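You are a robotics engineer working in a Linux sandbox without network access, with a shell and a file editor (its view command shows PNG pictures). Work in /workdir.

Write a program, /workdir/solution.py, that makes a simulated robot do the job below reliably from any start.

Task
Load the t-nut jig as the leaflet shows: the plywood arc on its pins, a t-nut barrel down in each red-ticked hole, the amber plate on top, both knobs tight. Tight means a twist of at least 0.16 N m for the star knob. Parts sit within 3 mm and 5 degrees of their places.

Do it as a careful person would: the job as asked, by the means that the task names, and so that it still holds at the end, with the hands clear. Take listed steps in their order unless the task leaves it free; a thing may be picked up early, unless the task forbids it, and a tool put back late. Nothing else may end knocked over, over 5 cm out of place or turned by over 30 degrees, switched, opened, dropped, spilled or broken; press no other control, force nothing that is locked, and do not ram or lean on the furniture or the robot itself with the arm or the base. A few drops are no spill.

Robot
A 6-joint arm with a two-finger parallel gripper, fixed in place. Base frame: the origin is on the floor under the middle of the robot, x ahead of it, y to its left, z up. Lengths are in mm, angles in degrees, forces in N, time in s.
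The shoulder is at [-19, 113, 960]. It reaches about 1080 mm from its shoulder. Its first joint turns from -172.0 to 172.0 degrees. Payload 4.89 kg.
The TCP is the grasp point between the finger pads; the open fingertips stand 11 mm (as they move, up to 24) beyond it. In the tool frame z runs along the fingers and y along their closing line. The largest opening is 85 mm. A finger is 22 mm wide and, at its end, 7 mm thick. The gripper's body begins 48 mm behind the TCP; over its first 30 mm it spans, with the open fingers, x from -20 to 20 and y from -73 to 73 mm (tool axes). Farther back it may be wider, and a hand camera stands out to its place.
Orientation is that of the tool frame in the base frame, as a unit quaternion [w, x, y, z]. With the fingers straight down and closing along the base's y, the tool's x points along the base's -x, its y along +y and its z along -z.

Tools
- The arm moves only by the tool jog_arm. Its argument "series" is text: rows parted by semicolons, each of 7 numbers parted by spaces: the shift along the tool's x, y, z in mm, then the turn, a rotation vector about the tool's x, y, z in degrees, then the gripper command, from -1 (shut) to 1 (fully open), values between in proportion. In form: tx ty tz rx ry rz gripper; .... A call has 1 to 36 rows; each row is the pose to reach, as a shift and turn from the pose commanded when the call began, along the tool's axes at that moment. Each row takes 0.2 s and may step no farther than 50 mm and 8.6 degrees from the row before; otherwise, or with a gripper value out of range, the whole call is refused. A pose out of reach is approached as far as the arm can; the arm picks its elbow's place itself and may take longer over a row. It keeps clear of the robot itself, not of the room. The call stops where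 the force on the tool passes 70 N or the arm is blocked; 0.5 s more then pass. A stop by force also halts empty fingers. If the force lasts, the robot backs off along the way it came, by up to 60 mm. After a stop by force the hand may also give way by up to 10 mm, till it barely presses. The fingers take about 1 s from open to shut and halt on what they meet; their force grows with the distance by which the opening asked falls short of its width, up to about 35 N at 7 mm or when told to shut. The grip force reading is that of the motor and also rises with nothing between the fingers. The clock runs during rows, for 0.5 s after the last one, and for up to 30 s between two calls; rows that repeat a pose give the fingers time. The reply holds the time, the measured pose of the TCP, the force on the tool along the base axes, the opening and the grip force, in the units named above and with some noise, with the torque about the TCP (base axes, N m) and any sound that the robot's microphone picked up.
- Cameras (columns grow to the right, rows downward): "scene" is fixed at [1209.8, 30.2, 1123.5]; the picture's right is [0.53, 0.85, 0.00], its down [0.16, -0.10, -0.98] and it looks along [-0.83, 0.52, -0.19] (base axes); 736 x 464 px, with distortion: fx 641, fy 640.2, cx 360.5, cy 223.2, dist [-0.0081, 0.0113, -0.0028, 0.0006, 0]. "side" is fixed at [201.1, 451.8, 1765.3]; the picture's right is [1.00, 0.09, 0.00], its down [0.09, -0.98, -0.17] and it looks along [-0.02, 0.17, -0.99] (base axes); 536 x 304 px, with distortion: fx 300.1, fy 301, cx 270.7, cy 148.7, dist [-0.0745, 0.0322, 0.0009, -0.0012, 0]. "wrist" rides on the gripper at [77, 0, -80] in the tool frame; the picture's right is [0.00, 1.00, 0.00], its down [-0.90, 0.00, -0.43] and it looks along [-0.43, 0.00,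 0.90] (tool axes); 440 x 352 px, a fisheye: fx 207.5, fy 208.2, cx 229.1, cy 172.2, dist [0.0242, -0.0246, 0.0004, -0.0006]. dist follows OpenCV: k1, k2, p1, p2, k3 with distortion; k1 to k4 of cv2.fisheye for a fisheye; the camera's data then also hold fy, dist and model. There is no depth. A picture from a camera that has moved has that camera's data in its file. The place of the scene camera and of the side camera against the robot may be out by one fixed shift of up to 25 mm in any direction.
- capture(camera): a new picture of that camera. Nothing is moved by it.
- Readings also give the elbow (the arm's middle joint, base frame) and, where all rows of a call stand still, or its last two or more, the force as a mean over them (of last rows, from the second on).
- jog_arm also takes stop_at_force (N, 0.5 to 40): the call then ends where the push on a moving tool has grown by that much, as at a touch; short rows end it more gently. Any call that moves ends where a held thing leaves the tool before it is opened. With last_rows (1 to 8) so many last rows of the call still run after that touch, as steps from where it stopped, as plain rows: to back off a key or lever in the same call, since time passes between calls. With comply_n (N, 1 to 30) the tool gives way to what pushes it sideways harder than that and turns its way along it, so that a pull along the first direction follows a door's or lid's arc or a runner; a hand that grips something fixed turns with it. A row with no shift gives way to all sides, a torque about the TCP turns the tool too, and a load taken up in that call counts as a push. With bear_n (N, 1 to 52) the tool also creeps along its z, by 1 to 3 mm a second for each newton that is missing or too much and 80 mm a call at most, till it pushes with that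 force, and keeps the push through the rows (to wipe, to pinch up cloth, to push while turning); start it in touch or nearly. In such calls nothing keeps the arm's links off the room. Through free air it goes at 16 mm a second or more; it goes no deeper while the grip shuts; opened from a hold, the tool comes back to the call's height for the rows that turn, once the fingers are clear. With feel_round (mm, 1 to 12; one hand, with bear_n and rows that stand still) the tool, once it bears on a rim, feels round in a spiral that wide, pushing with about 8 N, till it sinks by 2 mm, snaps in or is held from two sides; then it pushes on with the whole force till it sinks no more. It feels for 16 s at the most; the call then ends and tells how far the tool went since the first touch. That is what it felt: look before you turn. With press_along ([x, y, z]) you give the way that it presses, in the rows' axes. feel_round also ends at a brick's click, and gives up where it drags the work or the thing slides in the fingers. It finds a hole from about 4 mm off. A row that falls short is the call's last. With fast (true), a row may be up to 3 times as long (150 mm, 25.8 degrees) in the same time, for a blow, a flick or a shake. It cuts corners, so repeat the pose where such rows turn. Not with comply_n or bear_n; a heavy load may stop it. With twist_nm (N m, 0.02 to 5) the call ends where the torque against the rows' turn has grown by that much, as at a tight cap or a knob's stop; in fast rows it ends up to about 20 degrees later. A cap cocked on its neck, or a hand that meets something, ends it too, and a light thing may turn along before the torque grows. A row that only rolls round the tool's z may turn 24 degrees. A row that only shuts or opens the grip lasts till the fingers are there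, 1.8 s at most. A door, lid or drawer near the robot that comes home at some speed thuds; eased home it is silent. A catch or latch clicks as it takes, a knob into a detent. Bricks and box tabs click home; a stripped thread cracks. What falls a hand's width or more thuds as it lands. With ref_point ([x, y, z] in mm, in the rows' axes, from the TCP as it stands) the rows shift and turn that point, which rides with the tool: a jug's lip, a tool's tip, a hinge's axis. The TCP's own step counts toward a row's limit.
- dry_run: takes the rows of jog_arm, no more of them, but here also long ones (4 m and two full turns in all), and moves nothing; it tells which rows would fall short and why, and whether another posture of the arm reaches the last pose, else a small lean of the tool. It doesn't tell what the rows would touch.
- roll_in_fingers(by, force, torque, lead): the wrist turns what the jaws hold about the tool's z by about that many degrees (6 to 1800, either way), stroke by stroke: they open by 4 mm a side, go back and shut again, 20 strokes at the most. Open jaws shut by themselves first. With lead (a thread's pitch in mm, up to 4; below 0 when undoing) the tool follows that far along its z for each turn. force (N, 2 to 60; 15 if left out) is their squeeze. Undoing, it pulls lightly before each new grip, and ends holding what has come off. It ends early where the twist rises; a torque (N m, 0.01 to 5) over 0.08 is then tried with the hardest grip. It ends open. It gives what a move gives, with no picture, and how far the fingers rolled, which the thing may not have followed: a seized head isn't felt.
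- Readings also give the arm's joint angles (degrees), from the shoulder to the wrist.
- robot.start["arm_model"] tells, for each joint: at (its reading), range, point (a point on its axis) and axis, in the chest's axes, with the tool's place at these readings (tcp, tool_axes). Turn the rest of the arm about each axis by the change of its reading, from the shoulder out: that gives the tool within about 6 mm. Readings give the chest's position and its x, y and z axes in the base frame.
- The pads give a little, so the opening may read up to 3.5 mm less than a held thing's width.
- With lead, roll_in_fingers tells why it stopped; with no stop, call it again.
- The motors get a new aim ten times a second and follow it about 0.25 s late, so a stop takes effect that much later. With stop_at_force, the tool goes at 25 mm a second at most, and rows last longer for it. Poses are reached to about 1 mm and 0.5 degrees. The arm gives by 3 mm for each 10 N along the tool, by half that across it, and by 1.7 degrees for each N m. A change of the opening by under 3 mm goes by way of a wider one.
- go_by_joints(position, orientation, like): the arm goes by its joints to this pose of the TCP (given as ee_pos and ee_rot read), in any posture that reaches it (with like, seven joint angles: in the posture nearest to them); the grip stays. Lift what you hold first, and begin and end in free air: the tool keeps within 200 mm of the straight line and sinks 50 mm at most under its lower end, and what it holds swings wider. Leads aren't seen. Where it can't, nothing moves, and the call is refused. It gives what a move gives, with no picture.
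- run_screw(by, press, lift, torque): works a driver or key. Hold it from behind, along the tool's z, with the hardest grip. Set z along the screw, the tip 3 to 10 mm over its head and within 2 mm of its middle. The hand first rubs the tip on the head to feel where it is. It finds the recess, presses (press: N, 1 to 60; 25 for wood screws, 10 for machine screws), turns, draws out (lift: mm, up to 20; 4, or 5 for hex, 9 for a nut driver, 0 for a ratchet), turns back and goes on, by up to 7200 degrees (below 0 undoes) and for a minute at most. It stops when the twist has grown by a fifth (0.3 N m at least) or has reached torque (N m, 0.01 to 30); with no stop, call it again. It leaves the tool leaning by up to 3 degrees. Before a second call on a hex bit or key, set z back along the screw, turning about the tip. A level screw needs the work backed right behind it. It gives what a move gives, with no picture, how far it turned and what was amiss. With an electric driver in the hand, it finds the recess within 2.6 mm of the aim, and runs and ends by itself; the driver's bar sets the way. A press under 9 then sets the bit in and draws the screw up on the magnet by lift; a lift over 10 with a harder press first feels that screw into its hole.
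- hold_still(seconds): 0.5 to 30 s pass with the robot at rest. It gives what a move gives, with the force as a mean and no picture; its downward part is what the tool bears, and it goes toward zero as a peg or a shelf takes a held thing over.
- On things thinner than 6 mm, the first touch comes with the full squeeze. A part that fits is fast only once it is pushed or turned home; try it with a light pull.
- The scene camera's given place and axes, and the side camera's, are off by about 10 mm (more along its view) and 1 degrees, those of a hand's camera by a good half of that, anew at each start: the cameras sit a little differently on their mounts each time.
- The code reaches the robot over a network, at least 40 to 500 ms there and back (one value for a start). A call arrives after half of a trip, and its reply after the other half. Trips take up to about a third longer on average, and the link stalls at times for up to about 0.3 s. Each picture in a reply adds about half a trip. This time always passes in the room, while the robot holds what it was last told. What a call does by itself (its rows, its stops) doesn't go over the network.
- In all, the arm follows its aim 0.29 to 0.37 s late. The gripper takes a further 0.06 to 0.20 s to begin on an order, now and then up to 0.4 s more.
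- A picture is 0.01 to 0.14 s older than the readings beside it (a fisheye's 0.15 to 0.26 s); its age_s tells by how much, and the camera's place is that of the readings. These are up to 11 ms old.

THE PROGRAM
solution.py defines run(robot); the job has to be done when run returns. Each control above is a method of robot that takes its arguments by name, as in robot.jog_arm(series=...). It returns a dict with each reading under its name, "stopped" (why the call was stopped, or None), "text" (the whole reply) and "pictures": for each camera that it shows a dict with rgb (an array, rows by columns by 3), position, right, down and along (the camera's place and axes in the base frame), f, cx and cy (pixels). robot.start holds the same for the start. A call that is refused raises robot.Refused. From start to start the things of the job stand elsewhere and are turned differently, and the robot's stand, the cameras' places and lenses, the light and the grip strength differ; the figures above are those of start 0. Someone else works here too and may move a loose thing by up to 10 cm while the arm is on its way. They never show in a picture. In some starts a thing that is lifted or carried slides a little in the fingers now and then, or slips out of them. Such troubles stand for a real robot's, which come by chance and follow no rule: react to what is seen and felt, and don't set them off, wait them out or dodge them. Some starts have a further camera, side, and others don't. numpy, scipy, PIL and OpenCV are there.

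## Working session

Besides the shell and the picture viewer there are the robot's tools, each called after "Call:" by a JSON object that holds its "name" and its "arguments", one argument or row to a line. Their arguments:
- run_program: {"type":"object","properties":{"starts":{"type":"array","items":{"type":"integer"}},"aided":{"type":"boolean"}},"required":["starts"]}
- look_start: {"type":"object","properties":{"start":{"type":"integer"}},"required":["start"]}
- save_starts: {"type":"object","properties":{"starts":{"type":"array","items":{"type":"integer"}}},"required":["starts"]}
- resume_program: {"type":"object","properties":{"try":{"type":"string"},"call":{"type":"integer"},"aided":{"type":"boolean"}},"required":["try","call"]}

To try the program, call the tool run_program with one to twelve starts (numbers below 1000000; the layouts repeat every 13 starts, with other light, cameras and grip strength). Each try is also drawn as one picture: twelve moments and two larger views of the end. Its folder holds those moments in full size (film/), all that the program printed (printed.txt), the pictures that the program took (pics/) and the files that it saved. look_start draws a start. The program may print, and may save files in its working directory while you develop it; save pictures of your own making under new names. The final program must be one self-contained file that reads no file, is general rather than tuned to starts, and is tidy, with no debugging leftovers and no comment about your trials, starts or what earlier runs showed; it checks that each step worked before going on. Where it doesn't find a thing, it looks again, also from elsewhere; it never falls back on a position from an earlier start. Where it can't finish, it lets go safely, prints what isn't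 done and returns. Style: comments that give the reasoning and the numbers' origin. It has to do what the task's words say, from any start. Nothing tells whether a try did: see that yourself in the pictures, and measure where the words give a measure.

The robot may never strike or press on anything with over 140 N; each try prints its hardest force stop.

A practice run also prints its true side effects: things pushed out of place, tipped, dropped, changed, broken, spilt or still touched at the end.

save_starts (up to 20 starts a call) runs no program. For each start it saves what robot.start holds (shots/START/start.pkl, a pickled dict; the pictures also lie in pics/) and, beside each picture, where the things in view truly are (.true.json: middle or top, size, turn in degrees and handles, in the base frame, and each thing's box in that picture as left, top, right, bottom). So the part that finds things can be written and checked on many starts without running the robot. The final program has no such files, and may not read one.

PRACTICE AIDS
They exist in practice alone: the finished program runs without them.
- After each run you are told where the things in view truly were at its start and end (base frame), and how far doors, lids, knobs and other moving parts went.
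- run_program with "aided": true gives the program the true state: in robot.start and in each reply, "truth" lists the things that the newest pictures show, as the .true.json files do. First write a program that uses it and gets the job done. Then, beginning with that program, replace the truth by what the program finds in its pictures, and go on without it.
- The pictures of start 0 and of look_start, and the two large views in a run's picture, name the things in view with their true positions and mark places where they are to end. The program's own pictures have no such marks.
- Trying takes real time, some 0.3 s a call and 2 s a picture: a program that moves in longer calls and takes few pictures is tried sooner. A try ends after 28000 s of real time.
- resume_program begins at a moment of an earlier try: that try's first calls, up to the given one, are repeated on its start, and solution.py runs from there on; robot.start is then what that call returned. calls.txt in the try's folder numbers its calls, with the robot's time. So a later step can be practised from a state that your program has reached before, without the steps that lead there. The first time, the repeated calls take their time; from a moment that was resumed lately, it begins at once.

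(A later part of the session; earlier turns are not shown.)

```bash
cd /workdir && cat parts/40_fit* parts/50_survey*
```

```text
# ------------------------------------------------------------------------------------------------ measuring a part
# A sighting says: the part's point p lies level with the seen place q along the direction m. An edge gives one
# sighting, a hole two. The part's pose is then the one that fits all sightings from all pictures.

def directions(vectors):
    return vectors / np.linalg.norm(vectors, axis=-1, keepdims=True)


def adjust(pose, expected, slack, sightings):
    """The pose that fits the sightings, and their errors in mm. `slack` is how far (mm and degrees, along the part's
    own axes) it may be from the expected pose."""
    points, places, normals, is_edge = (np.concatenate(column) for column in zip(*sightings))

    def errors(values):
        # Blur moves every edge the same little way inward or outward; the last value takes that up.
        return ((expected.nudged(values[:6])(points) - places) * normals).sum(axis=1) + values[6] * is_edge

    def misfit(values):
        scaled = errors(values) / 0.3
        return np.r_[np.sign(scaled) * np.sqrt(np.log1p(scaled ** 2)), values / np.r_[slack, 0.3]]

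    change = expected.inverse().times(pose)
    values = least_squares(misfit, np.r_[change.origin, rotvec(change.axes), 0.0]).x
    return expected.nudged(values[:6]), errors(values)


def sight_edges(view, pose, points, normals, step_of, reach):
    """Sightings of the strongest edge within reach of each of these points; `step_of` rates a change of colour."""
    places, outward = pose(points), normals @ pose.axes.T
    offsets = np.arange(-reach - 1.2, reach + 1.3, 0.2)
    colour, seen = view.sample(places[:, None] + offsets[:, None] * outward[:, None])
    slope = ndimage.gaussian_filter1d(colour, 3.0, axis=1, order=1) / 0.2
    best = step_of(slope)[:, 6:-6].argmax(axis=1) + 6
    found = places + offsets[best, None] * outward
    across = directions(np.cross(np.cross(pose.axes[:, 2], outward), found - view.camera.origin))
    across *= np.sign((across * outward).sum(axis=1))[:, None]
    # Grain alone makes slopes of up to 0.015 a mm. A best place at the end of the search is no edge either.
    good = (step_of(slope)[np.arange(len(best)), best] > 0.025) & (best > 6) & (best < len(offsets) - 7)
    visible = seen.all(axis=1)
    good &= visible
    return (points[good], found[good], across[good], np.ones(good.sum())), int(visible.sum())


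def silhouette(view, pose, outline, normals, low, high):
    """The outline of a prism as a camera sees it: the farther edge of sides that face it, else the nearer."""
    camera = pose.local(view.camera.origin)
    facing = ((camera - outline) * normals).sum(axis=1) > 0
    return outline + np.where(facing == (camera[2] > low), low, high)[:, None] * UP, normals


def trace(views, pose, contour, step_of, slack, reaches):
    """Fits a part's contour to the edges in the pictures. Returns its pose and the share of the contour that fits."""
    expected, share = pose, 0.0
    for reach in reaches:
        results = [sight_edges(view, pose, *contour(view, pose), step_of, reach) for view in views]
        visible = sum(count for _, count in results)
        if sum(len(sightings[0]) for sightings, _ in results) < 10:
            return pose, 0.0
        pose, errors = adjust(pose, expected, slack, [sightings for sightings, _ in results])
        share = (np.abs(errors) < 0.6).sum() / visible
    return pose, share


def arc_contour(view, pose):
    points = arc_outline(40)
    ends = [np.linspace(points[k - 1], points[k], 12)[1:-1] for k in (0, 40)]
    points = np.vstack([ends[0], points[:40], ends[1], points[40:]])
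    return points + ARC_THICK * UP, directions(np.cross(UP, np.roll(points, -1, axis=0) - np.roll(points, 1, axis=0))) * -1


def fit_arc(views, pose, slack, reaches):
    """The arc's pose from its holes, and the share of the holes in sight that fit it.

    From farther off than half their spacing, holes get mixed up; there the light top's outline leads the way.
    The holes are sought in the red channel, where the ticks beside them hardly show."""
    expected, share = pose, 0.0
    if reaches[0] > 6:
        pose = trace(views, pose, arc_contour, lambda slope: -slope.mean(axis=-1), slack, reaches)[0]
    for reach in (4.0, 2.0):
        sightings, visible = [], 0
        for view, hole in itertools.product(views, ARC_HOLES):
            middle, contrast = spot(view, Pose(pose(hole), pose.axes), HOLE_RADIUS, lambda colour: -colour[..., 0], reach)
            visible += middle is not None
            if contrast > 0.2:
                ray = directions(middle - view.camera.origin)
                across = directions(np.cross(ray, pose.axes[:, 0]))
                sightings.append((np.array([hole] * 2), np.array([middle] * 2), np.array([across, np.cross(ray, across)]), np.zeros(2)))
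        if len(sightings) < 6:
            return pose, 0.0
        pose, errors = adjust(pose, expected, slack, sightings)
        share = (np.hypot(errors[::2], errors[1::2]) < 0.7).sum() / visible
    return pose, share


def ticked_holes(views, arc):
    """The holes with a red line on either side. The lines run along the arc, out to 18 mm from the hole."""
    ticked = []
    for hole, angle in zip(NUT_HOLES, HOLE_ANGLES):
        line = hole + np.outer([-15, -12, -9, 9, 12, 15], unit(-angle))
        steps = []
        for view in views:
            (on, seen), (outer, _), (inner, _) = (view.sample(arc(line + side * unit(90 - angle))) for side in (0, 4.5, -4.5))
            steps += list((redness(on) - np.minimum(redness(outer), redness(inner)))[seen])
        if steps and np.median(steps) > 0.15:
            ticked.append(hole)
    return ticked


def plate_contour(view, pose):
    (length, width), points, normals = PLATE_SIZE, [], []
    for side in (-1, 1):
        points += [(x, side * width / 2, 0) for x in np.linspace(-length / 2 + 5, length / 2 - 5, 33)]
        points += [(side * length / 2, y, 0) for y in np.linspace(-width / 2 + 4, width / 2 - 4, 14)]
        normals += [(0, side, 0)] * 33 + [(side, 0, 0)] * 14
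    return silhouette(view, pose, np.array(points, float), np.array(normals, float), 0.0, PLATE_THICK - 1.0)


def fit_plate(views, pose, slack, reaches):
    """Whatever lies under the amber plate looks warmer through it."""
    return trace(views, pose, plate_contour, lambda slope: -warmth(slope), slack, reaches)


def knob_contour(view, pose):
    angles = np.radians(np.arange(0, 360, 7.5))
    radial = np.stack([np.cos(angles), np.sin(angles), 0 * angles], 1)
    radii, lobes = 15.6 + 1.6 * np.cos(6 * angles), 6 * 1.6 * np.sin(6 * angles)
    normals = directions(radial * radii[:, None] + np.cross(UP, radial) * lobes[:, None])
    return silhouette(view, pose, radial * radii[:, None], normals, KNOB_HEIGHT - 12.5, KNOB_HEIGHT - 1.5)


def fit_knob(views, pose, slack, reaches):
    """The black head has a sheen, but is poorer in blue than the bench, and poorer in red than the jig. Which of the
    two lies behind it, and its lobes' turn, are found by trial."""
    fits = [trace(views, pose.nudged([0, 0, 0, 0, 0, yaw]), knob_contour, lambda slope: slope[..., channel], slack, reaches)
            for channel in (0, 2) for yaw in (0, 20, 40)]
    return max(fits, key=lambda fit: fit[1])


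def any_step(slope):
    return np.linalg.norm(slope, axis=-1) / np.sqrt(3)


def flange_contour(view, pose):
    radial = circle(1.0, 36)
    edge, normals = silhouette(view, pose, FLANGE_RADIUS * radial, radial, NUT_HEIGHT - FLANGE_THICK, NUT_HEIGHT)
    return np.vstack([edge, circle(BORE_RADIUS, 18, NUT_HEIGHT)]), np.vstack([normals, -circle(1.0, 18)])


def fit_flange(views, pose, slack, reaches):
    """A nut that shows its flange's face. Steel mirrors the room, so its edges may step either way."""
    return trace(views, pose, flange_contour, any_step, slack, reaches)


def stem_edges(camera, radius, length, head_radius):
    """What a camera at this place (in the part's frame) sees of a stem: points 2 mm apart, and their tangents."""
    ring = circle(1.0, int(3 * radius))
    end = ring[ring @ camera > 0] if camera[2] > length else ring
    side = directions(np.cross(UP, camera))
    flanks = [k * radius * side + z * UP for k in (-1, 1) for z in np.arange(1.0, length - 3, 2.0)]
    points, tangents = np.vstack([flanks, radius * end]), np.vstack([np.tile(UP, (len(flanks), 1)), np.cross(UP, end)])
    crossing = points + (length - points[:, 2:]) / (camera[2] - points[:, 2:]) * (camera - points)
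    visible = (camera[2] < length) | (np.hypot(crossing[:, 0], crossing[:, 1]) > head_radius)
    return points[visible], tangents[visible]


def on_edges(view, pose, shifts, points, tangents):
    """For each shift of a part, the length in mm of these 2 mm pieces of its contour that lies on edges in a picture."""
    lengths = 2.0 * np.linalg.norm(np.cross(tangents, directions(pose.local(view.camera.origin))), axis=1)
    dx, dy = directions(view.project(pose(points + 0.1 * tangents)) - view.project(pose(points))).T
    edges = view.edges(view.project(pose(points) + shifts[:, None]))
    return (edges[..., 0] * (dy * dy - dx * dx) - edges[..., 1] * 2 * dx * dy) @ lengths


def nut_scores(views, pose, shifts):
    """For each shift of a nut at this pose, how many mm of its contour a picture shows on average."""
    ring, bore, total = circle(1.0, 34), circle(1.0, 12), 0.0
    for view in views:
        camera = pose.local(view.camera.origin)
        flange = on_edges(view, pose, shifts, FLANGE_RADIUS * ring + (NUT_HEIGHT - FLANGE_THICK / 2) * UP, np.cross(UP, ring))
        # Seen from its side, both halves of the flange's rim fall on one line, which must not count twice.
        total += flange * (0.5 + 0.5 * ramp(abs(directions(camera - NUT_HEIGHT * UP)[2]), 0.05, 0.3))
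        total += on_edges(view, pose, shifts, *stem_edges(camera, BARREL_RADIUS, NUT_HEIGHT, FLANGE_RADIUS))
        if camera[2] > NUT_HEIGHT:
            total += on_edges(view, pose, shifts, BORE_RADIUS * bore + NUT_HEIGHT * UP, np.cross(UP, bore))
    return total / len(views)


def knob_scores(views, pose, shifts):
    """The same for a knob, with its lobes turned as fits best."""
    heads, hub = np.zeros((6, len(shifts))), 0.0
    for view in views:
        hub += on_edges(view, pose, shifts, *stem_edges(pose.local(view.camera.origin), HUB_RADIUS, KNOB_HEIGHT / 2, 16.0))
        for k in range(6):
            turned = pose.nudged([0, 0, 0, 0, 0, 10 * k])
            points, normals = knob_contour(view, turned)
            heads[k] += on_edges(view, turned, shifts, points, np.cross(UP, normals))
    return (heads.max(axis=0) + hub) / len(views)


class Ground:
    """What a small part can come to lie on. For each cell of a raster: the topmost surface's number and its height
    over the bench. `tops` are the outlines of the flat surfaces, each covering those before it."""

    def __init__(self, grid, tops):
        self.grid, self.floor = grid, grid.frame.origin[2]
        self.layers, self.heights, cells = np.zeros(grid.x.shape, int), np.zeros(grid.x.shape, np.float32), grid.points()
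        for layer, top in enumerate(tops, 1):
            inside = grid.mask(top)
            plane = np.linalg.lstsq(np.c_[top[:, :2], np.ones(len(top))], top[:, 2] - self.floor, rcond=None)[0]
            self.layers[inside], self.heights[inside] = layer, cells[inside][:, :2] @ plane[:2] + plane[2]
        # Outlines are known to 3 mm. A part that only touches a wall must not be taken to lie on it.
        self.firm = cv2.erode(self.heights, disc(3 / grid.cell))

    def near(self, place, radius):
        return self.heights[self.grid.mask(place + circle(radius))]

    def lifts(self, points, shifts):
        """For each level shift of a body with these points, how far it must rise to rest on the ground."""
        return (pick(self.firm, self.grid.cells(points + shifts[:, None])) + self.floor - points[:, 2]).max(axis=1)


def resting(shape, place, tilt, bearing):
    """A round part with its middle over `place` and its lowest point level with it, its stem tilted to this bearing."""
    axes = turn('z', bearing) @ turn('y', -tilt)
    return Pose(place - at_height(axes[:, 2] * shape[:, 2].max() / 2, (shape @ axes[2]).min()), axes)


def fit_resting(views, shape, tilts, scores, place, ground, uneven):
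    """The pose of a round part within 10 mm of a place on the bench, and its score.

    On level ground it rests at one of its tilts. On uneven ground it may lean on something, or stand on a stud."""
    offsets = np.arange(-10, 10.1, 1.25)
    flat, trials = np.array([(x, y, 0) for x in offsets for y in offsets if np.hypot(x, y) <= 10]), []
    for tilt in set(tilts) | set((20, 40, 85, 115, 150) if uneven else ()):
        for bearing in range(0, 360, 15) if tilt % 180 else [0]:
            pose = resting(shape, place, tilt, bearing)
            shifts = flat + np.outer(ground.lifts(pose(shape), flat), UP)
            if uneven and not tilt:
                shifts = np.vstack([shifts + lift * UP for lift in (0, THREAD / 2, THREAD)])
            found = scores(views, pose, shifts)
            x, y, z = shifts[found.argmax()]
            trials.append((found.max(), np.array([x, y, bearing / 8, z, tilt / 8])))    # 8 degrees weigh like a mm
    fits, count = [], 5 if uneven else 3
    for _, start in sorted(trials, key=lambda trial: -trial[0])[:count + 2]:
        def pose_of(free):
            x, y, bearing, z, tilt = start + np.r_[np.clip(free, -3, 3), np.zeros(5 - count)]
            return resting(shape, place + [x, y, z], 8 * tilt, 8 * bearing)

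        options = {'initial_simplex': 0.7 * np.eye(count + 1, count, -1), 'xatol': 0.05, 'fatol': 0.05, 'maxfev': 200}
        best = minimize(lambda free: -scores(views, pose_of(free), np.zeros((1, 3)))[0], np.zeros(count),
                        method='Nelder-Mead', options=options)
        fits.append((pose_of(best.x), -best.fun))
    return max(fits, key=lambda fit: fit[1])


# ------------------------------------------------------------------------------------------------ surveying the bench

class Survey:
    """The bench as seen from above, blended from several pictures, and the places where parts seem to lie.

    Colours count from the blue bench's own. In warmth, steel, the knobs and the leaflets lie about 0.25 above it,
    and wood and amber 0.45 or more."""

    def __init__(self, views, jig):
        self.views, self.jig = views, jig
        self.grid = grid = Grid(jig, (-420, 600), (-330, 300), 1.5)
        mosaic = self.blend(10.0)
        self.seen = mosaic.any(axis=-1)
        middle = (np.abs(grid.x) < 330) & (grid.y > -250) & (grid.y < 100) & self.seen
        self.bench_warmth = np.percentile(warmth(mosaic)[middle], 35)
        plain = greenness(mosaic) < np.median(greenness(mosaic)[middle]) + 0.1
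        self.bare = opened(self.seen & plain & (self.warm(mosaic) < 0.15), 3)
        self.bench_colour = np.median(mosaic[middle & self.bare], axis=0)
        wide = opened(self.bare, 10)
        self.on_bench = (grid.x > grid.x[wide].min() - 10) & (grid.y > grid.y[wide].min() - 10)   # with its wooden edge

    def warm(self, colour):
        return warmth(colour) - self.bench_warmth

    def blend(self, z, measure=None):
        """The pictures' colours at this height, or what `measure` makes of each; near, steep pictures count most."""
        points, total, weights = self.grid.points(z), 0.0, 1e-12
        for view in self.views:
            colour, seen = view.sample(points)
            ray = view.camera.origin - points
            weight = (seen * (300 * ray[..., 2] / (ray ** 2).sum(axis=-1)) ** 4).astype(np.float32)[..., None]
            total += weight * (colour if measure is None else measure(view, points, colour, seen)[..., None])
            weights += weight
        return total / weights

    def outside(self, outlines):
        return ~np.any([self.grid.mask(outline, 3) for outline in outlines], axis=0)

    def shape(self, measure, heights, outline, period, weights):
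        """The best match for a slab at any of these heights, as its pose on the bench; cells count by their weights."""
        coarse = Grid(self.jig, self.grid.x[0, [0, -1]], self.grid.y[[0, -1], 0], 2 * self.grid.cell)
        middle = (outline.min(axis=0) + outline.max(axis=0)) / 2
        images = (cv2.GaussianBlur((measure(self.blend(z)) * weights).astype(np.float32), None, 1.0) for z in heights)
        matches = (coarse.match(image[::2, ::2], outline - middle, period, rim=8, step=3) for image in images)
        pose = max(matches, key=lambda match: match[0])[1]
        return Pose(pose(-middle), pose.axes)

    def arc(self, heights, weights):
        """The arc is the one part that is both warm and much lighter than the bench."""
        def measure(colour):
            return ramp(self.warm(colour), 0.2, 0.4) * ramp((colour - self.bench_colour).mean(axis=-1), 0.05, 0.25)

        return self.shape(measure, heights, arc_outline(), 360, weights)

    def plate(self, heights, weights, woods):
        """The plate is warm on the bench. Over wood, whose outlines are given, it is the yellower."""
        def measure(colour):
            yellowness = (colour - self.bench_colour) @ [0, 1, -1]
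            return np.where(self.outside(woods), ramp(self.warm(colour), 0.12, 0.35), ramp(yellowness, 0.38, 0.48))

        return self.shape(measure, heights, rectangle(PLATE_SIZE), 180, weights)

    def board(self, taken):
        """The wooden board beside the jig."""
        weights = self.on_bench & self.outside(taken)
        return self.shape(lambda colour: ramp(self.warm(colour), 0.12, 0.35), [10], rectangle(BOARD_SIZE), 180, weights)

    def peaks(self, image, least, spacing):
        image, found = image.copy(), []
        while image.max() > least and len(found) < 12:
            row, column = np.unravel_index(image.argmax(), image.shape)
            found.append((self.grid.place(row, column), float(image[row, column])))
            image[np.hypot(self.grid.x - self.grid.x[row, column], self.grid.y - self.grid.y[row, column]) < spacing] = 0
        return found

    def density(self, image, radius):
        stencil = disc(radius / self.grid.cell).astype(np.float32)
        return cv2.filter2D(image.astype(np.float32), -1, stencil / stencil.sum())

    def knobs(self, allowed, ground):
        """Dark discs, warmer than a shadow on the bench but less warm than wood."""
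        colour = self.blend(ground.heights + KNOB_HEIGHT - 6)
        warm = self.warm(colour)
        dark = ramp(self.bench_colour[2] - colour[..., 2], 0.3, 0.55) * ramp(warm, 0.06, 0.14) * ramp(warm, 0.6, 0.45)
        return [place for place, _ in self.peaks(self.density(dark * allowed * colour.any(axis=-1), 13), 0.55, 30)]

    def nuts(self, allowed, ground):
        """On the bench, spots full of fine edges: a tipped nut mirrors the bench and shows by little else. A nut
        gives 0.23 or more, a slab's rim about 0.2. On a slab, spots that are less warm than the rest of it."""
        cell, radius = self.grid.cell, FLANGE_RADIUS + 1.5

        def edginess(view, points, colour, seen):
            usable = allowed & (ground.layers == 0) & seen & ~grown(self.warm(colour) > 0.42, 3 / cell)
            edges = np.linalg.norm(view.edges(view.project(points)), axis=-1) * usable
            return self.density(edges, radius) / np.sqrt(np.maximum(self.density(usable, radius), 0.5))

        on_bench = self.peaks(cv2.GaussianBlur(self.blend(10.0, edginess), None, 2.0), 0.12, 21)
        colour, cool = self.blend(ground.heights + 8), np.zeros(allowed.shape)
        inner = allowed & colour.any(axis=-1) & ~grown(ground.layers == 0, 4 / cell)
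        for layer in np.unique(ground.layers[inner]):
            slab = inner & (ground.layers == layer)
            warm = self.warm(colour[slab])
            cool[slab] = ramp(warm / max(np.median(warm), 0.1), 0.88, 0.62)
        clear = sum(score > 0.22 for _, score in on_bench)
        on_slabs = self.peaks(self.density(cool, FLANGE_RADIUS - 2), 0.22, 18)[:5]
        return [place for place, _ in on_bench[:clear] + on_slabs + on_bench[clear:]]

    def other_heights(self, taken):
        """How high the things that are no part of the job may stand, cell by cell.

        A leaflet leans back by 30 degrees, so it rises by 1.8 mm for each mm behind its foot. The same slope, from a
        20 mm edge on all sides, covers a board with what stands on it."""
        grid, cell = self.grid, self.grid.cell
        strange = ~self.bare & self.on_bench & self.seen
        for outline in taken:
            strange &= ~grid.mask(outline, 10)
        other = grown(opened(strange, 23 / cell), 9 / cell) & strange       # what is wider than a knob, corners and all
        heights = other * (20 + 1.8 * cell * ndimage.distance_transform_edt(other))
        behind = np.maximum.accumulate(opened(other & (grid.y > 90), 15 / cell), axis=0)
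        return np.minimum(np.maximum(heights, behind * (10 + 1.8 * cell * np.cumsum(behind, axis=0))), HIGH - BENCH_GUESS - 70)
```

```bash
cd /workdir && cat parts/55_things* parts/60_space*
```

```text
# ------------------------------------------------------------------------------------------------ the parts

def slab_points(outline, top):
    """Points on a slab: 5 mm apart on its top and 2.5 mm along its rims."""
    low, high = outline.min(axis=0), outline.max(axis=0)
    grid = Grid(Pose([0, 0, 0]), (low[0], high[0]), (low[1], high[1]), 5.0)
    inside = grid.points(top)[ndimage.binary_erosion(grid.mask(outline))]
    return np.vstack([inside, rim(outline, 2.5), rim(outline, 2.5) + top * UP])


def rings(*sizes):
    return np.vstack([circle(radius, int(2.5 * radius), z) for radius, z in sizes])


def upright_lean(axis):
    """The hand's lean at which a held part stands upright; `axis` is the part's z in the tool frame."""
    return float(np.degrees(np.arctan2(axis[0], -axis[2])))


class Part:
    """A part of the kit, and the pose at which it was last seen. Each kind has
    number       how many the kit holds;
    shape        points on it;
    sights       the points to aim the camera at, one for each picture;
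    span         what the fingers read across it;
    depth        how far the fingertips go past the point that they hold;
    entry        how far above its seat it first meets the pins, the hole or the studs;
    turns        the turns about its z that leave it the same;
    leans        by how many degrees it may lean as it goes into its seat, for the sake of reach;
    noise        by how many mm a fit from one side may be out;
    least_share  how much of its contour fits in one picture, at the least, where it really is;
    least_score  the same for a search in several pictures."""

    def __init__(self, pose):
        self.pose, self.score = pose, 0.0
        self.seated = False
        self.plain = False      # whether it clearly lies right side up on the bench

    @property
    def points(self):
        return self.pose(self.shape)

    @property
    def middle(self):
        return self.pose((self.shape.min(axis=0) + self.shape.max(axis=0)) / 2)

    @property
    def bottom(self):
        return self.points[:, 2].min()

    @property
    def top(self):
        return self.pose(self.outline + self.shape[:, 2].max() * UP)

    @property
    def surfaces(self):
        """The outlines of what another part can lie on."""
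        return [self.top] if self.seated or isinstance(self, Slab) else []

    @property
    def tilt(self):
        return float(np.degrees(np.arccos(np.clip(self.pose.axes[2, 2], -1, 1))))

    def pinch(self, point, axes, width, depth, aside=0.0):
        """The tool pose that has this point of the part between the pads, `depth` mm from the fingertips."""
        return Pose(self.pose(point) - axes @ [aside, 0, finger_reach(width) - depth], axes)

    def difference(self, a, b):
        points = np.vstack([self.sights, np.zeros(3)])
        return float(np.linalg.norm(a(points) - b(points), axis=1).max())

    def at(self, seat):
        turned = (seat.nudged([0, 0, 0, 0, 0, yaw]) for yaw in self.turns)
        return min(self.difference(self.pose, pose) for pose in turned) < self.noise + 1.5

    def strayed(self, views, pose, slack):
        """The pose that the pictures show near this one and its distance in mm; (None, inf) if they show none."""
        found, share = self.fit(views, pose, slack, (4.0, 2.0, 1.3))
        return (found, self.difference(found, pose)) if share > self.least_share else (None, np.inf)


class Slab(Part):
    """A long, flat part. However it lies, the pads square it to themselves."""

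    leans, least_score, askew = (0,), 0.52, False

    def locate(self, views, ground):
        """Measures the part near its pose, and returns whether it is there. It may lie aslant, as high as the studs."""
        flat = level(at_height(self.pose.origin, ground.floor), self.pose.yaw)
        fits = [self.fit(views, self.pose, FREE, (16.0, 10.0, 6.0, 3.0, 1.5))]
        if fits[0][1] < 0.85:
            starts = [flat.nudged([0, 0, z, roll, 0, 0]) for z in range(0, 61, 15) for roll in (-25, 0, 25)]
            fits += [self.fit(views, start, FREE, (10.0, 6.0, 3.0, 1.5)) for start in starts]
        self.pose, self.score = max(fits, key=lambda fit: fit[1])
        self.plain = self.tilt < 2.5 and self.pose.origin[2] < ground.floor + 2.5
        if self.plain:
            flat = level(at_height(self.pose.origin, ground.floor), self.pose.yaw)
            self.pose, self.score = self.fit(views, flat, FLAT, (3.0, 1.5))
        return self.score > self.least_score

    def grasps(self):
        """Across the part, as (penalty, tool pose, opening); the fingertips end 2 to 3 mm over its underside."""
        for (penalty, point, yaw), margin, shallow in itertools.product(self.holds(), (13, 7), (0, 3)):
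            tool = self.pinch(point, self.pose.axes @ hand_pose(yaw), self.span, self.depth - shallow)
            yield penalty + (13 - margin) / 3 + 2 * shallow, tool, self.span + margin


class Arc(Slab):
    name, number, turns = 'plywood arc', 1, [0]
    span, depth, entry, noise, least_share = 62.0, 5.0, 12.0, 0.6, 0.6
    outline = arc_outline()
    shape, sights = slab_points(outline, ARC_THICK), [(x, 5, ARC_THICK) for x in (-50, 50, 50, -50)]
    fit = staticmethod(fit_arc)

    @property
    def surfaces(self):
        return [self.top] + [self.pose(hole + circle(HOLE_RADIUS, z=-Nut.entry)) for hole in NUT_HOLES]

    @staticmethod
    def holds():
        """The flat pads bridge the hollow side, which puts their middle 1.5 mm inside the arc's."""
        for angle, flip in itertools.product(range(-30, 31, 5), (0, 180)):
            point = ARC_CENTRE + (np.mean(ARC_RADII) - 1.5) * unit(90 - angle) + ARC_THICK / 2 * UP
            yield abs(angle) / 8, point, flip - angle


class Plate(Slab):
    name, number, turns = 'amber plate', 1, [0, 180]
    span, depth, entry, noise, least_share = 58.0, 3.0, 18.5, 2.5, 0.4
    outline = rectangle(PLATE_SIZE)
    shape, sights = slab_points(outline, PLATE_THICK), [(x, 0, PLATE_THICK) for x in (-90, 90, 90, -90)]
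    fit = staticmethod(fit_plate)

    @staticmethod
    def holds():
        """Best is 30 mm toward the camera's side: from there the camera sees the plate's end."""
        for along, flip in itertools.product(range(-60, 81, 10), (0, 180)):
            yield abs(along - 30) / 20, along * unit(flip) + PLATE_THICK / 2 * UP, flip


class Round(Part):
    """A head on a stem. Each kind has the `tilts` at which it can rest on the bench, a `sure_score` that other
    things' edges hardly ever reach, and a `plain_score` that only an upright one does."""

    turns, leans = range(0, 360, 15), (0, 2, 4)

    @property
    def askew(self):
        return self.tilt > 8

    def locate(self, views, ground):
        """Measures the part near its pose, and returns whether it is there."""
        place = at_height(self.middle, ground.floor)
        uneven = ground.near(place, self.span / 2 + 4).max() > 0
        self.pose, self.score = fit_resting(views, self.shape, self.tilts, self.scores, place, ground, uneven)
        if not self.askew:
            slack = (2, 2, 3 if uneven else 0.2, 0.1, 0.1, 20)
            self.pose = self.fit(views, level(self.pose.origin, 0), slack, (2.0, 1.2))[0]
        self.plain = not self.askew and self.score > self.plain_score and self.bottom < ground.floor + 2
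        return self.score > self.least_score

    def strayed(self, views, pose, slack):
        if pose.axes[2, 2] > 0.95:
            return super().strayed(views, pose, slack)
        shifts = np.vstack([circle(radius, 12) for radius in (0.5, 1.0, 2.0, 3.0)])
        scores = self.scores(views, pose, shifts) * (1 - np.linalg.norm(shifts, axis=1) / 40)
        if scores.max() < 0.4 * self.least_score:
            return None, np.inf
        shift = shifts[scores.argmax()]
        return Pose(pose.origin + shift, pose.axes), np.linalg.norm(shift)

    def grasps(self):
        """As (penalty, tool pose, opening). A leaning hand reaches farther, and a change of lean rights a part; either
        way the part must then be set down and taken again."""
        holds = itertools.chain(self.stem_holds() if self.tilt > 160 else self.head_holds(), self.plucks())
        for (penalty, tool, width), margin in itertools.product(holds, (12, 7, 4)):
            yield penalty + (12 - margin) / 3, tool, width + margin

    def head_holds(self):
        """Across the head, from a lean that leaves room for the change that rights the part."""
        axis = self.pose.axes[:, 2]
        yaws = heading(axis) + np.array([0, 180]) if self.askew else range(0, 360, 15)
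        for yaw, lean in itertools.product(yaws, range(-40, 41, 10)):
            axes = hand_pose(yaw, lean)
            needed = upright_lean(axes.T @ axis)
            lacking = abs(needed - np.clip(needed, *LEANS))
            penalty = 7 * (abs(needed) > 8) + (abs(needed) + abs(lean)) / 20 + lacking / 3
            for aside, shallow in itertools.product((0, -4, 4), (0, 2)):
                tool = self.pinch(self.head, axes, self.span, self.depth - shallow, aside)
                yield penalty + abs(aside) / 2 + 2 * shallow, tool, self.span

    def stem_holds(self):
        """A part that stands on its head is taken by the last 6 mm of its stem, which are clear of a nut's prongs, with
        the pads' lower corner. From a lean of 60 degrees or more, the hand can then stand it on its rim."""
        for yaw, lean in itertools.product(range(0, 360, 15), (65, 60, 30, 0)):
            tool = self.pinch((0, 0, 6), hand_pose(yaw, lean), self.stem_width, 0.0, -11.0 * np.sign(lean))
            yield (65 - lean) / 3, Pose(tool.origin + unit(yaw), tool.axes), self.stem_width

    def plucks(self):
        """The last resort for a part that lies askew and hemmed in: by its top, whichever way round there is room."""
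        points = self.points
        for yaw, depth in itertools.product(range(0, 360, 15) if 8 < self.tilt < 160 else (), (12, 10, 8, 6)):
            axes, tips = hand_pose(yaw), points[:, 2].max() - depth
            between = points[points[:, 2] > tips] @ axes
            middle, width = axes @ (between.min(axis=0) + between.max(axis=0)) / 2, np.ptp(between[:, 1])
            if width > self.stem_width:
                yield 45 - 1.5 * depth, Pose(at_height(middle, tips + finger_reach(width)), axes), width


class Knob(Round):
    name, number, tilts = 'star knob', 2, (0, 54, 90, 180)
    span, stem_width, depth, entry = 2 * KNOB_RADIUS, 2 * HUB_RADIUS, 6.0, 0.0
    noise, least_share, least_score, sure_score, plain_score = 1.25, 0.4, 30, 45, 55
    head, outline = (0, 0, KNOB_HEIGHT - 6.5), circle(KNOB_RADIUS)
    shape = rings((KNOB_RADIUS, KNOB_HEIGHT), (11, KNOB_HEIGHT), (5, KNOB_HEIGHT), (KNOB_RADIUS, KNOB_HEIGHT / 2),
                  (HUB_RADIUS, KNOB_HEIGHT / 4), (HUB_RADIUS, 0))
    sights = [head] * 2
    fit, scores = staticmethod(fit_knob), staticmethod(knob_scores)


class Nut(Round):
    name, number, tilts = 't-nut', 6, (0, 63, 180)
    span, stem_width, depth, entry = 2 * FLANGE_RADIUS, 2 * BARREL_RADIUS, 4.5, 6.7
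    noise, least_share, least_score, sure_score, plain_score = 2.0, 0.3, 15, 19, 35
    head, outline = (0, 0, NUT_HEIGHT - FLANGE_THICK / 2), circle(FLANGE_RADIUS)
    shape = rings((FLANGE_RADIUS, NUT_HEIGHT), (FLANGE_RADIUS, NUT_HEIGHT - FLANGE_THICK), (5, NUT_HEIGHT),
                  (BARREL_RADIUS, NUT_HEIGHT / 2), (BARREL_RADIUS, 0))
    sights = [(0, 0, NUT_HEIGHT - 4)] * 2
    fit, scores = staticmethod(fit_flange), staticmethod(nut_scores)


# ------------------------------------------------------------------------------------------------ keeping clear

def raised(pose, height):
    return Pose(pose.origin + height * UP, pose.axes)


def backed(tool, distance):
    """A tool pose drawn back from a grasp: upward, but in the plane of the pads."""
    return Pose(tool.origin + distance * directions(UP - tool.axes[:, 1] * tool.axes[2, 1]), tool.axes)


def underside(tool, boxes):
    """The height of the lowest corner of these boxes."""
    return (tool(np.mean(boxes, axis=2))[:, 2] - np.ptp(boxes, axis=2) / 2 @ np.abs(tool.axes[2])).min()


class Space:
    """What the hand must keep clear of, as points on it, and the ways that do."""

    def __init__(self, arm, jig):
        self.arm, self.floor = arm, jig.origin[2]
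        self.posts = [jig(np.vstack([top + circle(4, 6, -down) for down in np.arange(0, top[2] - BASE_TOP, 6)]))
                      for top in np.vstack([PINS, STUDS])]
        self.fixed = np.vstack([jig(slab_points(rectangle(BASE_SIZE), BASE_TOP))] + self.posts)
        self.others = np.zeros((0, 3))      # the things that are no part of the job
        self.parts = []                     # loose or seated, but not in the hand
        self.load = None                    # what the hand holds, as a box in the tool frame

    def known(self, kind, seated=None):
        return [part for part in self.parts if isinstance(part, kind) and seated in (None, part.seated)]

    def points(self, but=None):
        return np.vstack([self.fixed, self.others] + [part.points for part in self.parts if part is not but])

    def neighbours(self, part):
        """The loose parts within 60 mm of this one, nearest first."""
        gaps = {other: np.linalg.norm(other.points[:, None] - part.points[::4], axis=2).min()
                for other in self.known(Part, seated=False) if other is not part}
        return sorted((other for other in gaps if gaps[other] < 60), key=gaps.get)

    def room(self, points, tool, opening, load=None):
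        """The smallest gap between the hand and these points or the bench, in mm, up to 20.

        The bench's height is known far better than any outline, so 2 mm over it count like 5 mm beside something."""
        boxes = np.array(hand_boxes(opening) + HAND_REAR + ([] if load is None else [load]), float)
        middles, halves = boxes.mean(axis=2), np.ptp(boxes, axis=2) / 2
        lowest = underside(tool, boxes)
        local = tool.local(points[points[:, 2] > lowest - 20])
        local = local[np.all((local > boxes[..., 0].min(axis=0) - 20) & (local < boxes[..., 1].max(axis=0) + 20), axis=1)]
        gaps = np.abs(local[:, None] - middles) - halves
        distances = np.linalg.norm(np.maximum(gaps, 0), axis=2) + np.minimum(gaps.max(axis=2), 0)
        return min(distances.min(initial=20.0), 4 * (lowest - self.floor) - 3)

    def reaches(self, points, tool):
        """Whether the arm has a posture for this pose that keeps its wrist joints (about 70 mm round) clear."""
        joints = self.arm.posture(tool)
        if joints is None:
            return False
        wrist = self.arm.chain(joints)[2][4:6]
        wrist = np.vstack([wrist, tool([0, 0, -WRIST_BEHIND])])
        return wrist[:, 2].min() > self.floor + 80 and np.linalg.norm(points[:, None] - wrist, axis=2).min() > 80

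    def choose(self, options, but=None, least=0.7, wanted=5.0, rises=(0, 10, 20, HOVER)):
        """The best of (penalty, tool pose, opening) options that the hand can come straight down to.

        Each mm of room that an option lacks adds 2 to its penalty. Turning the camera from the robot's side, toward
        the wrist's stop and the leaflets, adds up to 1."""
        points, best = self.points(but), (np.inf, None, None)
        options = [(penalty + abs(wrap(heading(tool.axes[:, 1]) - 90 - heading(tool.origin))) / 180, tool, opening)
                   for penalty, tool, opening in options]
        for penalty, tool, opening in sorted(options, key=lambda option: option[0]):
            if penalty >= best[0]:
                break
            needed = max(least, wanted - (best[0] - penalty) / 2)
            rooms = (self.room(points, backed(tool, rise), opening) for rise in rises)
            rooms = list(itertools.takewhile(lambda room: room > needed, rooms))
            if len(rooms) == len(rises) and self.reaches(points, tool) and self.arm.posture(backed(tool, rises[-1])) is not None:
                best = (penalty + 2 * max(0.0, wanted - min(rooms)), tool, opening)
        if best[1] is None:
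            raise Trouble('the hand has no room or no reach there')
        return best[1:]

    def travel(self, goal, opening=None):
        """Takes the hand to a pose: up, across and down, no higher than keeps it and its load 9 mm clear. The opening
        changes on the way across. Near the end of its reach, the arm can only rise by drawing in."""
        arm, points = self.arm, self.points()
        start, before = Pose(arm.aim, arm.aim_axes), min(arm.width, 85.0)
        after = before if opening is None else opening
        openings = [before], np.linspace(before, after, 1 + int(np.ceil(abs(after - before) / 30))), [after]
        spares = (min(9.0, self.room(points, start, before, self.load) - 1), 9.0,
                  min(9.0, self.room(points, goal, after, self.load) - 1))

        def above(end, height, inward):
            pull = np.clip(apart(end.origin, arm.chest) - 850, 0, inward if height else 0)
            return Pose(end.origin + height * UP - pull * unit(heading(end.origin)), end.axes)

        rises = sorted(itertools.product((0, 15, 35, 60, 100, 170), repeat=2), key=sum)
        far = max(apart(end.origin, arm.chest) for end in (start, goal)) > 850
        for (up, down), inward in itertools.product(rises, (0, 50, 130) if far else (0,)):
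            stops = above(start, up, inward), above(goal, down, inward), goal
            if self.passable(points, stops, openings, spares):
                break
        else:
            raise Trouble('the hand has no clear way there')
        if up:
            arm.move(stops[0].origin, stops[0].axes, 25.0)
        arm.move(stops[1].origin, stops[1].axes, 40.0, opening)
        if down:
            arm.move(goal.origin, goal.axes, 25.0)

    def passable(self, points, stops, openings, spares):
        arm = self.arm
        since = (arm.aim, arm.aim_axes, arm.joints)
        for stop, widths, spare in zip(stops, openings, spares):
            way = arm.path(stop.origin, stop.axes, 12.0, since)
            if way is None:
                return False
            for (tcp, axes), width in itertools.product(way[0], widths):
                if self.room(points, Pose(tcp, axes), width, self.load) < spare:
                    return False
            since = (stop.origin, stop.axes, way[1])
        return True
```

```bash
cd /workdir && cat parts/70_scout* parts/90_job*
```

```text
# ------------------------------------------------------------------------------------------------ finding the parts

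class Scout:
    """Looks for the parts and keeps the space's list of them true."""

    def __init__(self, eye, jig, space):
        self.eye, self.jig, self.space = eye, jig, space
        self.base = jig(rectangle(BASE_SIZE) + BASE_TOP * UP)
        self.board = None           # the wooden board beside the jig; like the base, as the outline of its top
        self.grid = None            # the survey's raster,
        self.open_bench = None      # and its cells on which a part can lie
        self.fresh = True           # till both slabs have been found: nothing has been lifted yet
        self.empty = []             # places that looked like a part from afar, but not from near

    def ground(self, but=None):
        parts = sorted((part for part in self.space.parts if part is not but), key=lambda part: part.middle[2])
        return Ground(self.grid, [self.base, self.board] + [surface for part in parts for surface in part.surfaces])

    def blank(self, views):
        """Keeps what is known from passing for a small part in these pictures: the slabs' edges, the posts, and the
        small parts that are seated."""
        edges = [top - down * UP for top in (self.base, self.board) for down in (0, BASE_TOP)]
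        for slab in self.space.known(Slab):
            edges += [slab.top, slab.pose(slab.outline)]
        bodies = self.space.posts + [part.points[::4] for part in self.space.known(Round, seated=True)]
        for view in views:
            view.known_edges = [rim(edge, 10.0) for edge in edges]
            for body in bodies:
                view.hide(body)
        return views

    def look_at(self, target, views, distance):
        """A close picture of a place, about 26 degrees off the vertical and from another side than the views so far."""
        sights, options = [directions(view.camera.origin - target) for view in views], []
        for yaw, lean, aside in itertools.product(range(0, 360, 20), range(-30, 31, 15), (0, 45)):
            axes = hand_pose(yaw, lean)
            tool = Pose(target - axes @ [aside, 0, distance], axes)
            sight = directions(tool(CAMERA) - target)
            slant, *others = np.degrees(np.arccos(np.clip(np.array([UP] + sights) @ sight, -1, 1)))
            effort = np.linalg.norm(rotvec(self.eye.arm.axes.T @ axes)) / 200 + abs(lean) / 30
            sameness = sum(max(0, 35 - angle) for angle in others) / 10
            options.append((sameness + abs(slant - 26) / 10 + effort, tool, 85.0))
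        self.space.travel(*self.space.choose(options, least=12, wanted=12, rises=(0,)))
        return self.eye.look()

    def look_over(self, part, distance=75.0):
        views = []
        for sight in part.sights:
            views.append(self.look_at(part.pose(sight), views, distance))
        return views

    def measure(self, part):
        """Measures a loose part from near, and in doubt from nearer still. One that is not there is struck off."""
        small, ground, found = isinstance(part, Round), self.ground(but=part), False
        # After a mishap, a slab may lie on the jig, 60 mm higher than the survey has it.
        with contextlib.suppress(Trouble):
            views = self.look_over(part, 75.0 if small or self.fresh else 125.0)
            found = part.locate(self.blank(views) if small else views, ground)
            if not part.plain and (found or small):
                for sight in itertools.islice(itertools.cycle(part.sights), 3):
                    views.append(self.look_at(part.pose(sight), views, 55.0))
                found = part.locate(self.blank(views) if small else views, ground)
        twins = [other for other in self.space.known(type(part)) if apart(other.middle, part.middle) < 10]
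        if not found or twins != [part]:
            self.space.parts.remove(part)
        return part in self.space.parts

    def overview(self):
        """Takes the hand up over the jig."""
        self.space.travel(Pose(self.jig((0, -120, 200)), hand_pose(self.jig.yaw - 90, -8)), 85.0)

    def take_stock(self):
        """Forgets the loose parts, surveys the bench and measures them anew. Returns whether the kit is complete."""
        jig, space = self.jig, self.space
        self.overview()
        stands = [(-270, -240), (-270, 0), (-60, 0), (-60, -240), (150, -240), (150, 0), (350, 0), (350, -240)]
        views = [self.eye.look_from(jig((x, y, 270)), hand_pose(jig.yaw - 90, -8)) for x, y in stands]
        space.parts = space.known(Part, seated=True)
        survey = Survey(views, jig)
        self.find_slabs(survey)
        self.blank(views)
        for kind, search in ((Knob, survey.knobs), (Nut, survey.nuts)):
            self.find_small_parts(kind, search)
        return all(len(space.known(kind)) == kind.number for kind in (Arc, Nut, Plate, Knob))

    def find_slabs(self, survey):
        """Measures the best match for each slab; where it is none, its cells count less and the next best follows."""
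        space, heights = self.space, [10] if self.fresh else [10, 30, 50]
        weights = {kind: 1.0 * (survey.on_bench if self.fresh else self.open_bench) for kind in (Arc, Plate)}
        for _ in range(3):
            measured = space.known(Slab)
            if not space.known(Arc):
                space.parts.append(Arc(survey.arc(heights, weights[Arc])))
            if not space.known(Plate):
                woods = [self.base, space.known(Arc)[0].top]
                allowed = survey.outside(woods if self.fresh else [self.board])
                space.parts.append(Plate(survey.plate(heights, weights[Plate] * allowed, woods)))
            if self.fresh:
                self.map_others(survey, [self.base] + [slab.top for slab in space.known(Slab)])
            for slab in space.known(Slab):
                cells = survey.grid.mask(slab.top, 3)
                if slab not in measured and not self.measure(slab):
                    weights[type(slab)][cells] *= 0.6
            if len(space.known(Slab)) == 2:
                self.fresh = False
                return

    def map_others(self, survey, taken):
        """Enters the things that are no part of the job."""
        grid, board = survey.grid, survey.board(taken)
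        self.grid, self.board = grid, board(rectangle(BOARD_SIZE) + BOARD_TOP * UP)
        heights = survey.other_heights(taken + [self.board])
        tops = grid.points(heights)[::3, ::3][heights[::3, ::3] > 0]
        self.space.others = np.vstack([tops, board(slab_points(rectangle(BOARD_SIZE), BOARD_TOP))])
        self.open_bench = survey.on_bench & ~grown(heights > 0, 5) & (grid.x < 480)     # beyond lies another job's kit

    def find_small_parts(self, kind, search):
        """Measures the likeliest places till the kit's number is found beyond doubt; else the best of the rest count."""
        space, grid, ground, allowed = self.space, self.grid, self.ground(), self.open_bench.copy()
        for screw in self.jig(SCREWS):
            allowed &= ~grid.mask(screw + circle(7.0))
        for part in space.known(Round):
            allowed &= ~grid.mask(part.middle + circle(part.span / 2 + (0 if part.seated else 10)))
        places, wanted = search(allowed, ground), kind.number - len(space.known(kind))
        ranks = [rank + 3 * sum(apart(place, other) < 10 for other in self.empty) for rank, place in enumerate(places)]
        for index in np.argsort(ranks)[:wanted + 7]:
            if sum(part.score > kind.sure_score for part in space.known(kind, seated=False)) < wanted:
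                part = kind(level(places[index] + np.median(ground.near(places[index], kind.span / 2)) * UP, 0))
                space.parts.append(part)
                if not self.measure(part):
                    self.empty.append(places[index])
        for part in sorted(space.known(kind, seated=False), key=lambda part: -part.score)[wanted:]:
            space.parts.remove(part)

    def clearance(self, part, above):
        """A function that tells how far points are, seen from above, from whatever else stands higher than `above`
        and from the bench's edge; below zero inside."""
        grid, points = self.grid, self.space.points(but=part)
        taken = np.zeros(grid.x.shape, bool)
        cells = np.round(grid.cells(points[points[:, 2] > above])).astype(int)
        taken[tuple(np.clip(cells[:, ::-1], 0, np.array(taken.shape) - 1).T)] = True
        free = self.open_bench & grown(~grown(taken, 3), 3)
        gaps = ndimage.distance_transform_edt(free) - ndimage.distance_transform_edt(~free)
        return lambda places: grid.cell * pick(gaps.astype(np.float32), grid.cells(places))


# ------------------------------------------------------------------------------------------------ the job

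class Job:
    def __init__(self, arm):
        eye = Eye(arm)
        self.jig = eye.find_jig()
        self.space = Space(arm, self.jig)
        self.scout = Scout(eye, self.jig, self.space)
        self.hand = Hand(arm, self.scout)
        self.mapped = False     # whether all loose parts lie where the space has them, as far as is known

    @staticmethod
    def sits(part, views):
        """Whether the pictures show a part in its seat."""
        return part.strayed(views, part.pose, SEATED)[1] < part.noise + 1.5

    def load(self, kind, seat):
        """Puts a part of this kind into its seat and checks it there. After a trouble, the bench is surveyed anew."""
        for _ in range(8):
            try:
                if not self.mapped:
                    self.hand.free()
                    self.mapped = self.scout.take_stock()
                part = self.hand.put(kind, seat)
                part.pose = seat
                if not self.sits(part, self.scout.look_over(part) if kind is not Nut else [self.scout.eye.look()]):
                    raise Trouble('the %s does not sit right' % kind.name)
                part.seated = True
                return part
            except Trouble as trouble:
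                print('Looking again: %s.' % trouble)
                self.mapped = False
        raise Trouble('the %s could not be loaded' % kind.name)

    def load_nuts(self, arc):
        """Fills the ticked holes, and looks at all nuts once more before the plate covers them."""
        holes = ticked_holes(self.scout.look_over(arc), arc.pose)
        if len(holes) != Nut.number:
            holes = ticked_holes(self.scout.look_over(arc, 55.0), arc.pose)
        if not holes:
            raise Trouble('the arc shows no red ticks')
        seats = [Pose(arc.pose(hole - Nut.entry * UP), self.jig.axes) for hole in holes]
        for _ in range(3):
            for seat in seats:
                if not any(nut.at(seat) for nut in self.space.known(Nut, seated=True)):
                    self.load(Nut, seat)
            views = self.scout.look_over(arc)
            strays = [nut for nut in self.space.known(Nut, seated=True) if not self.sits(nut, views)]
            if not strays:
                return
            for nut in strays:
                nut.seated = self.mapped = False
        raise Trouble('the t-nuts do not stay in their holes')

    def work(self):
        jig = self.jig
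        self.load_nuts(self.load(Arc, Pose(jig(BASE_TOP * UP), jig.axes)))
        flanges = BASE_TOP + ARC_THICK + NUT_HEIGHT - Nut.entry
        self.load(Plate, Pose(jig(at_height(STUDS.mean(axis=0), flanges)), jig.axes))
        for stud in STUDS:
            self.load(Knob, Pose(jig(at_height(stud, flanges + PLATE_THICK)), jig.axes))

    def missing(self):
        counts = [(kind.number - len(self.space.known(kind, seated=True)), kind.name) for kind in (Arc, Nut, Plate, Knob)]
        return ', '.join('%d x %s' % count for count in counts if count[0] > 0)


def run(robot):
    try:
        job = Job(Arm(robot))
    except Trouble as trouble:
        print('Nothing is loaded: %s.' % trouble)
        return
    try:
        job.work()
    except Trouble as trouble:
        print('Not finished: %s. Still to be loaded: %s.' % (trouble, job.missing()))
        with contextlib.suppress(Trouble):
            job.hand.free()
    with contextlib.suppress(Trouble):
        job.scout.overview()
```

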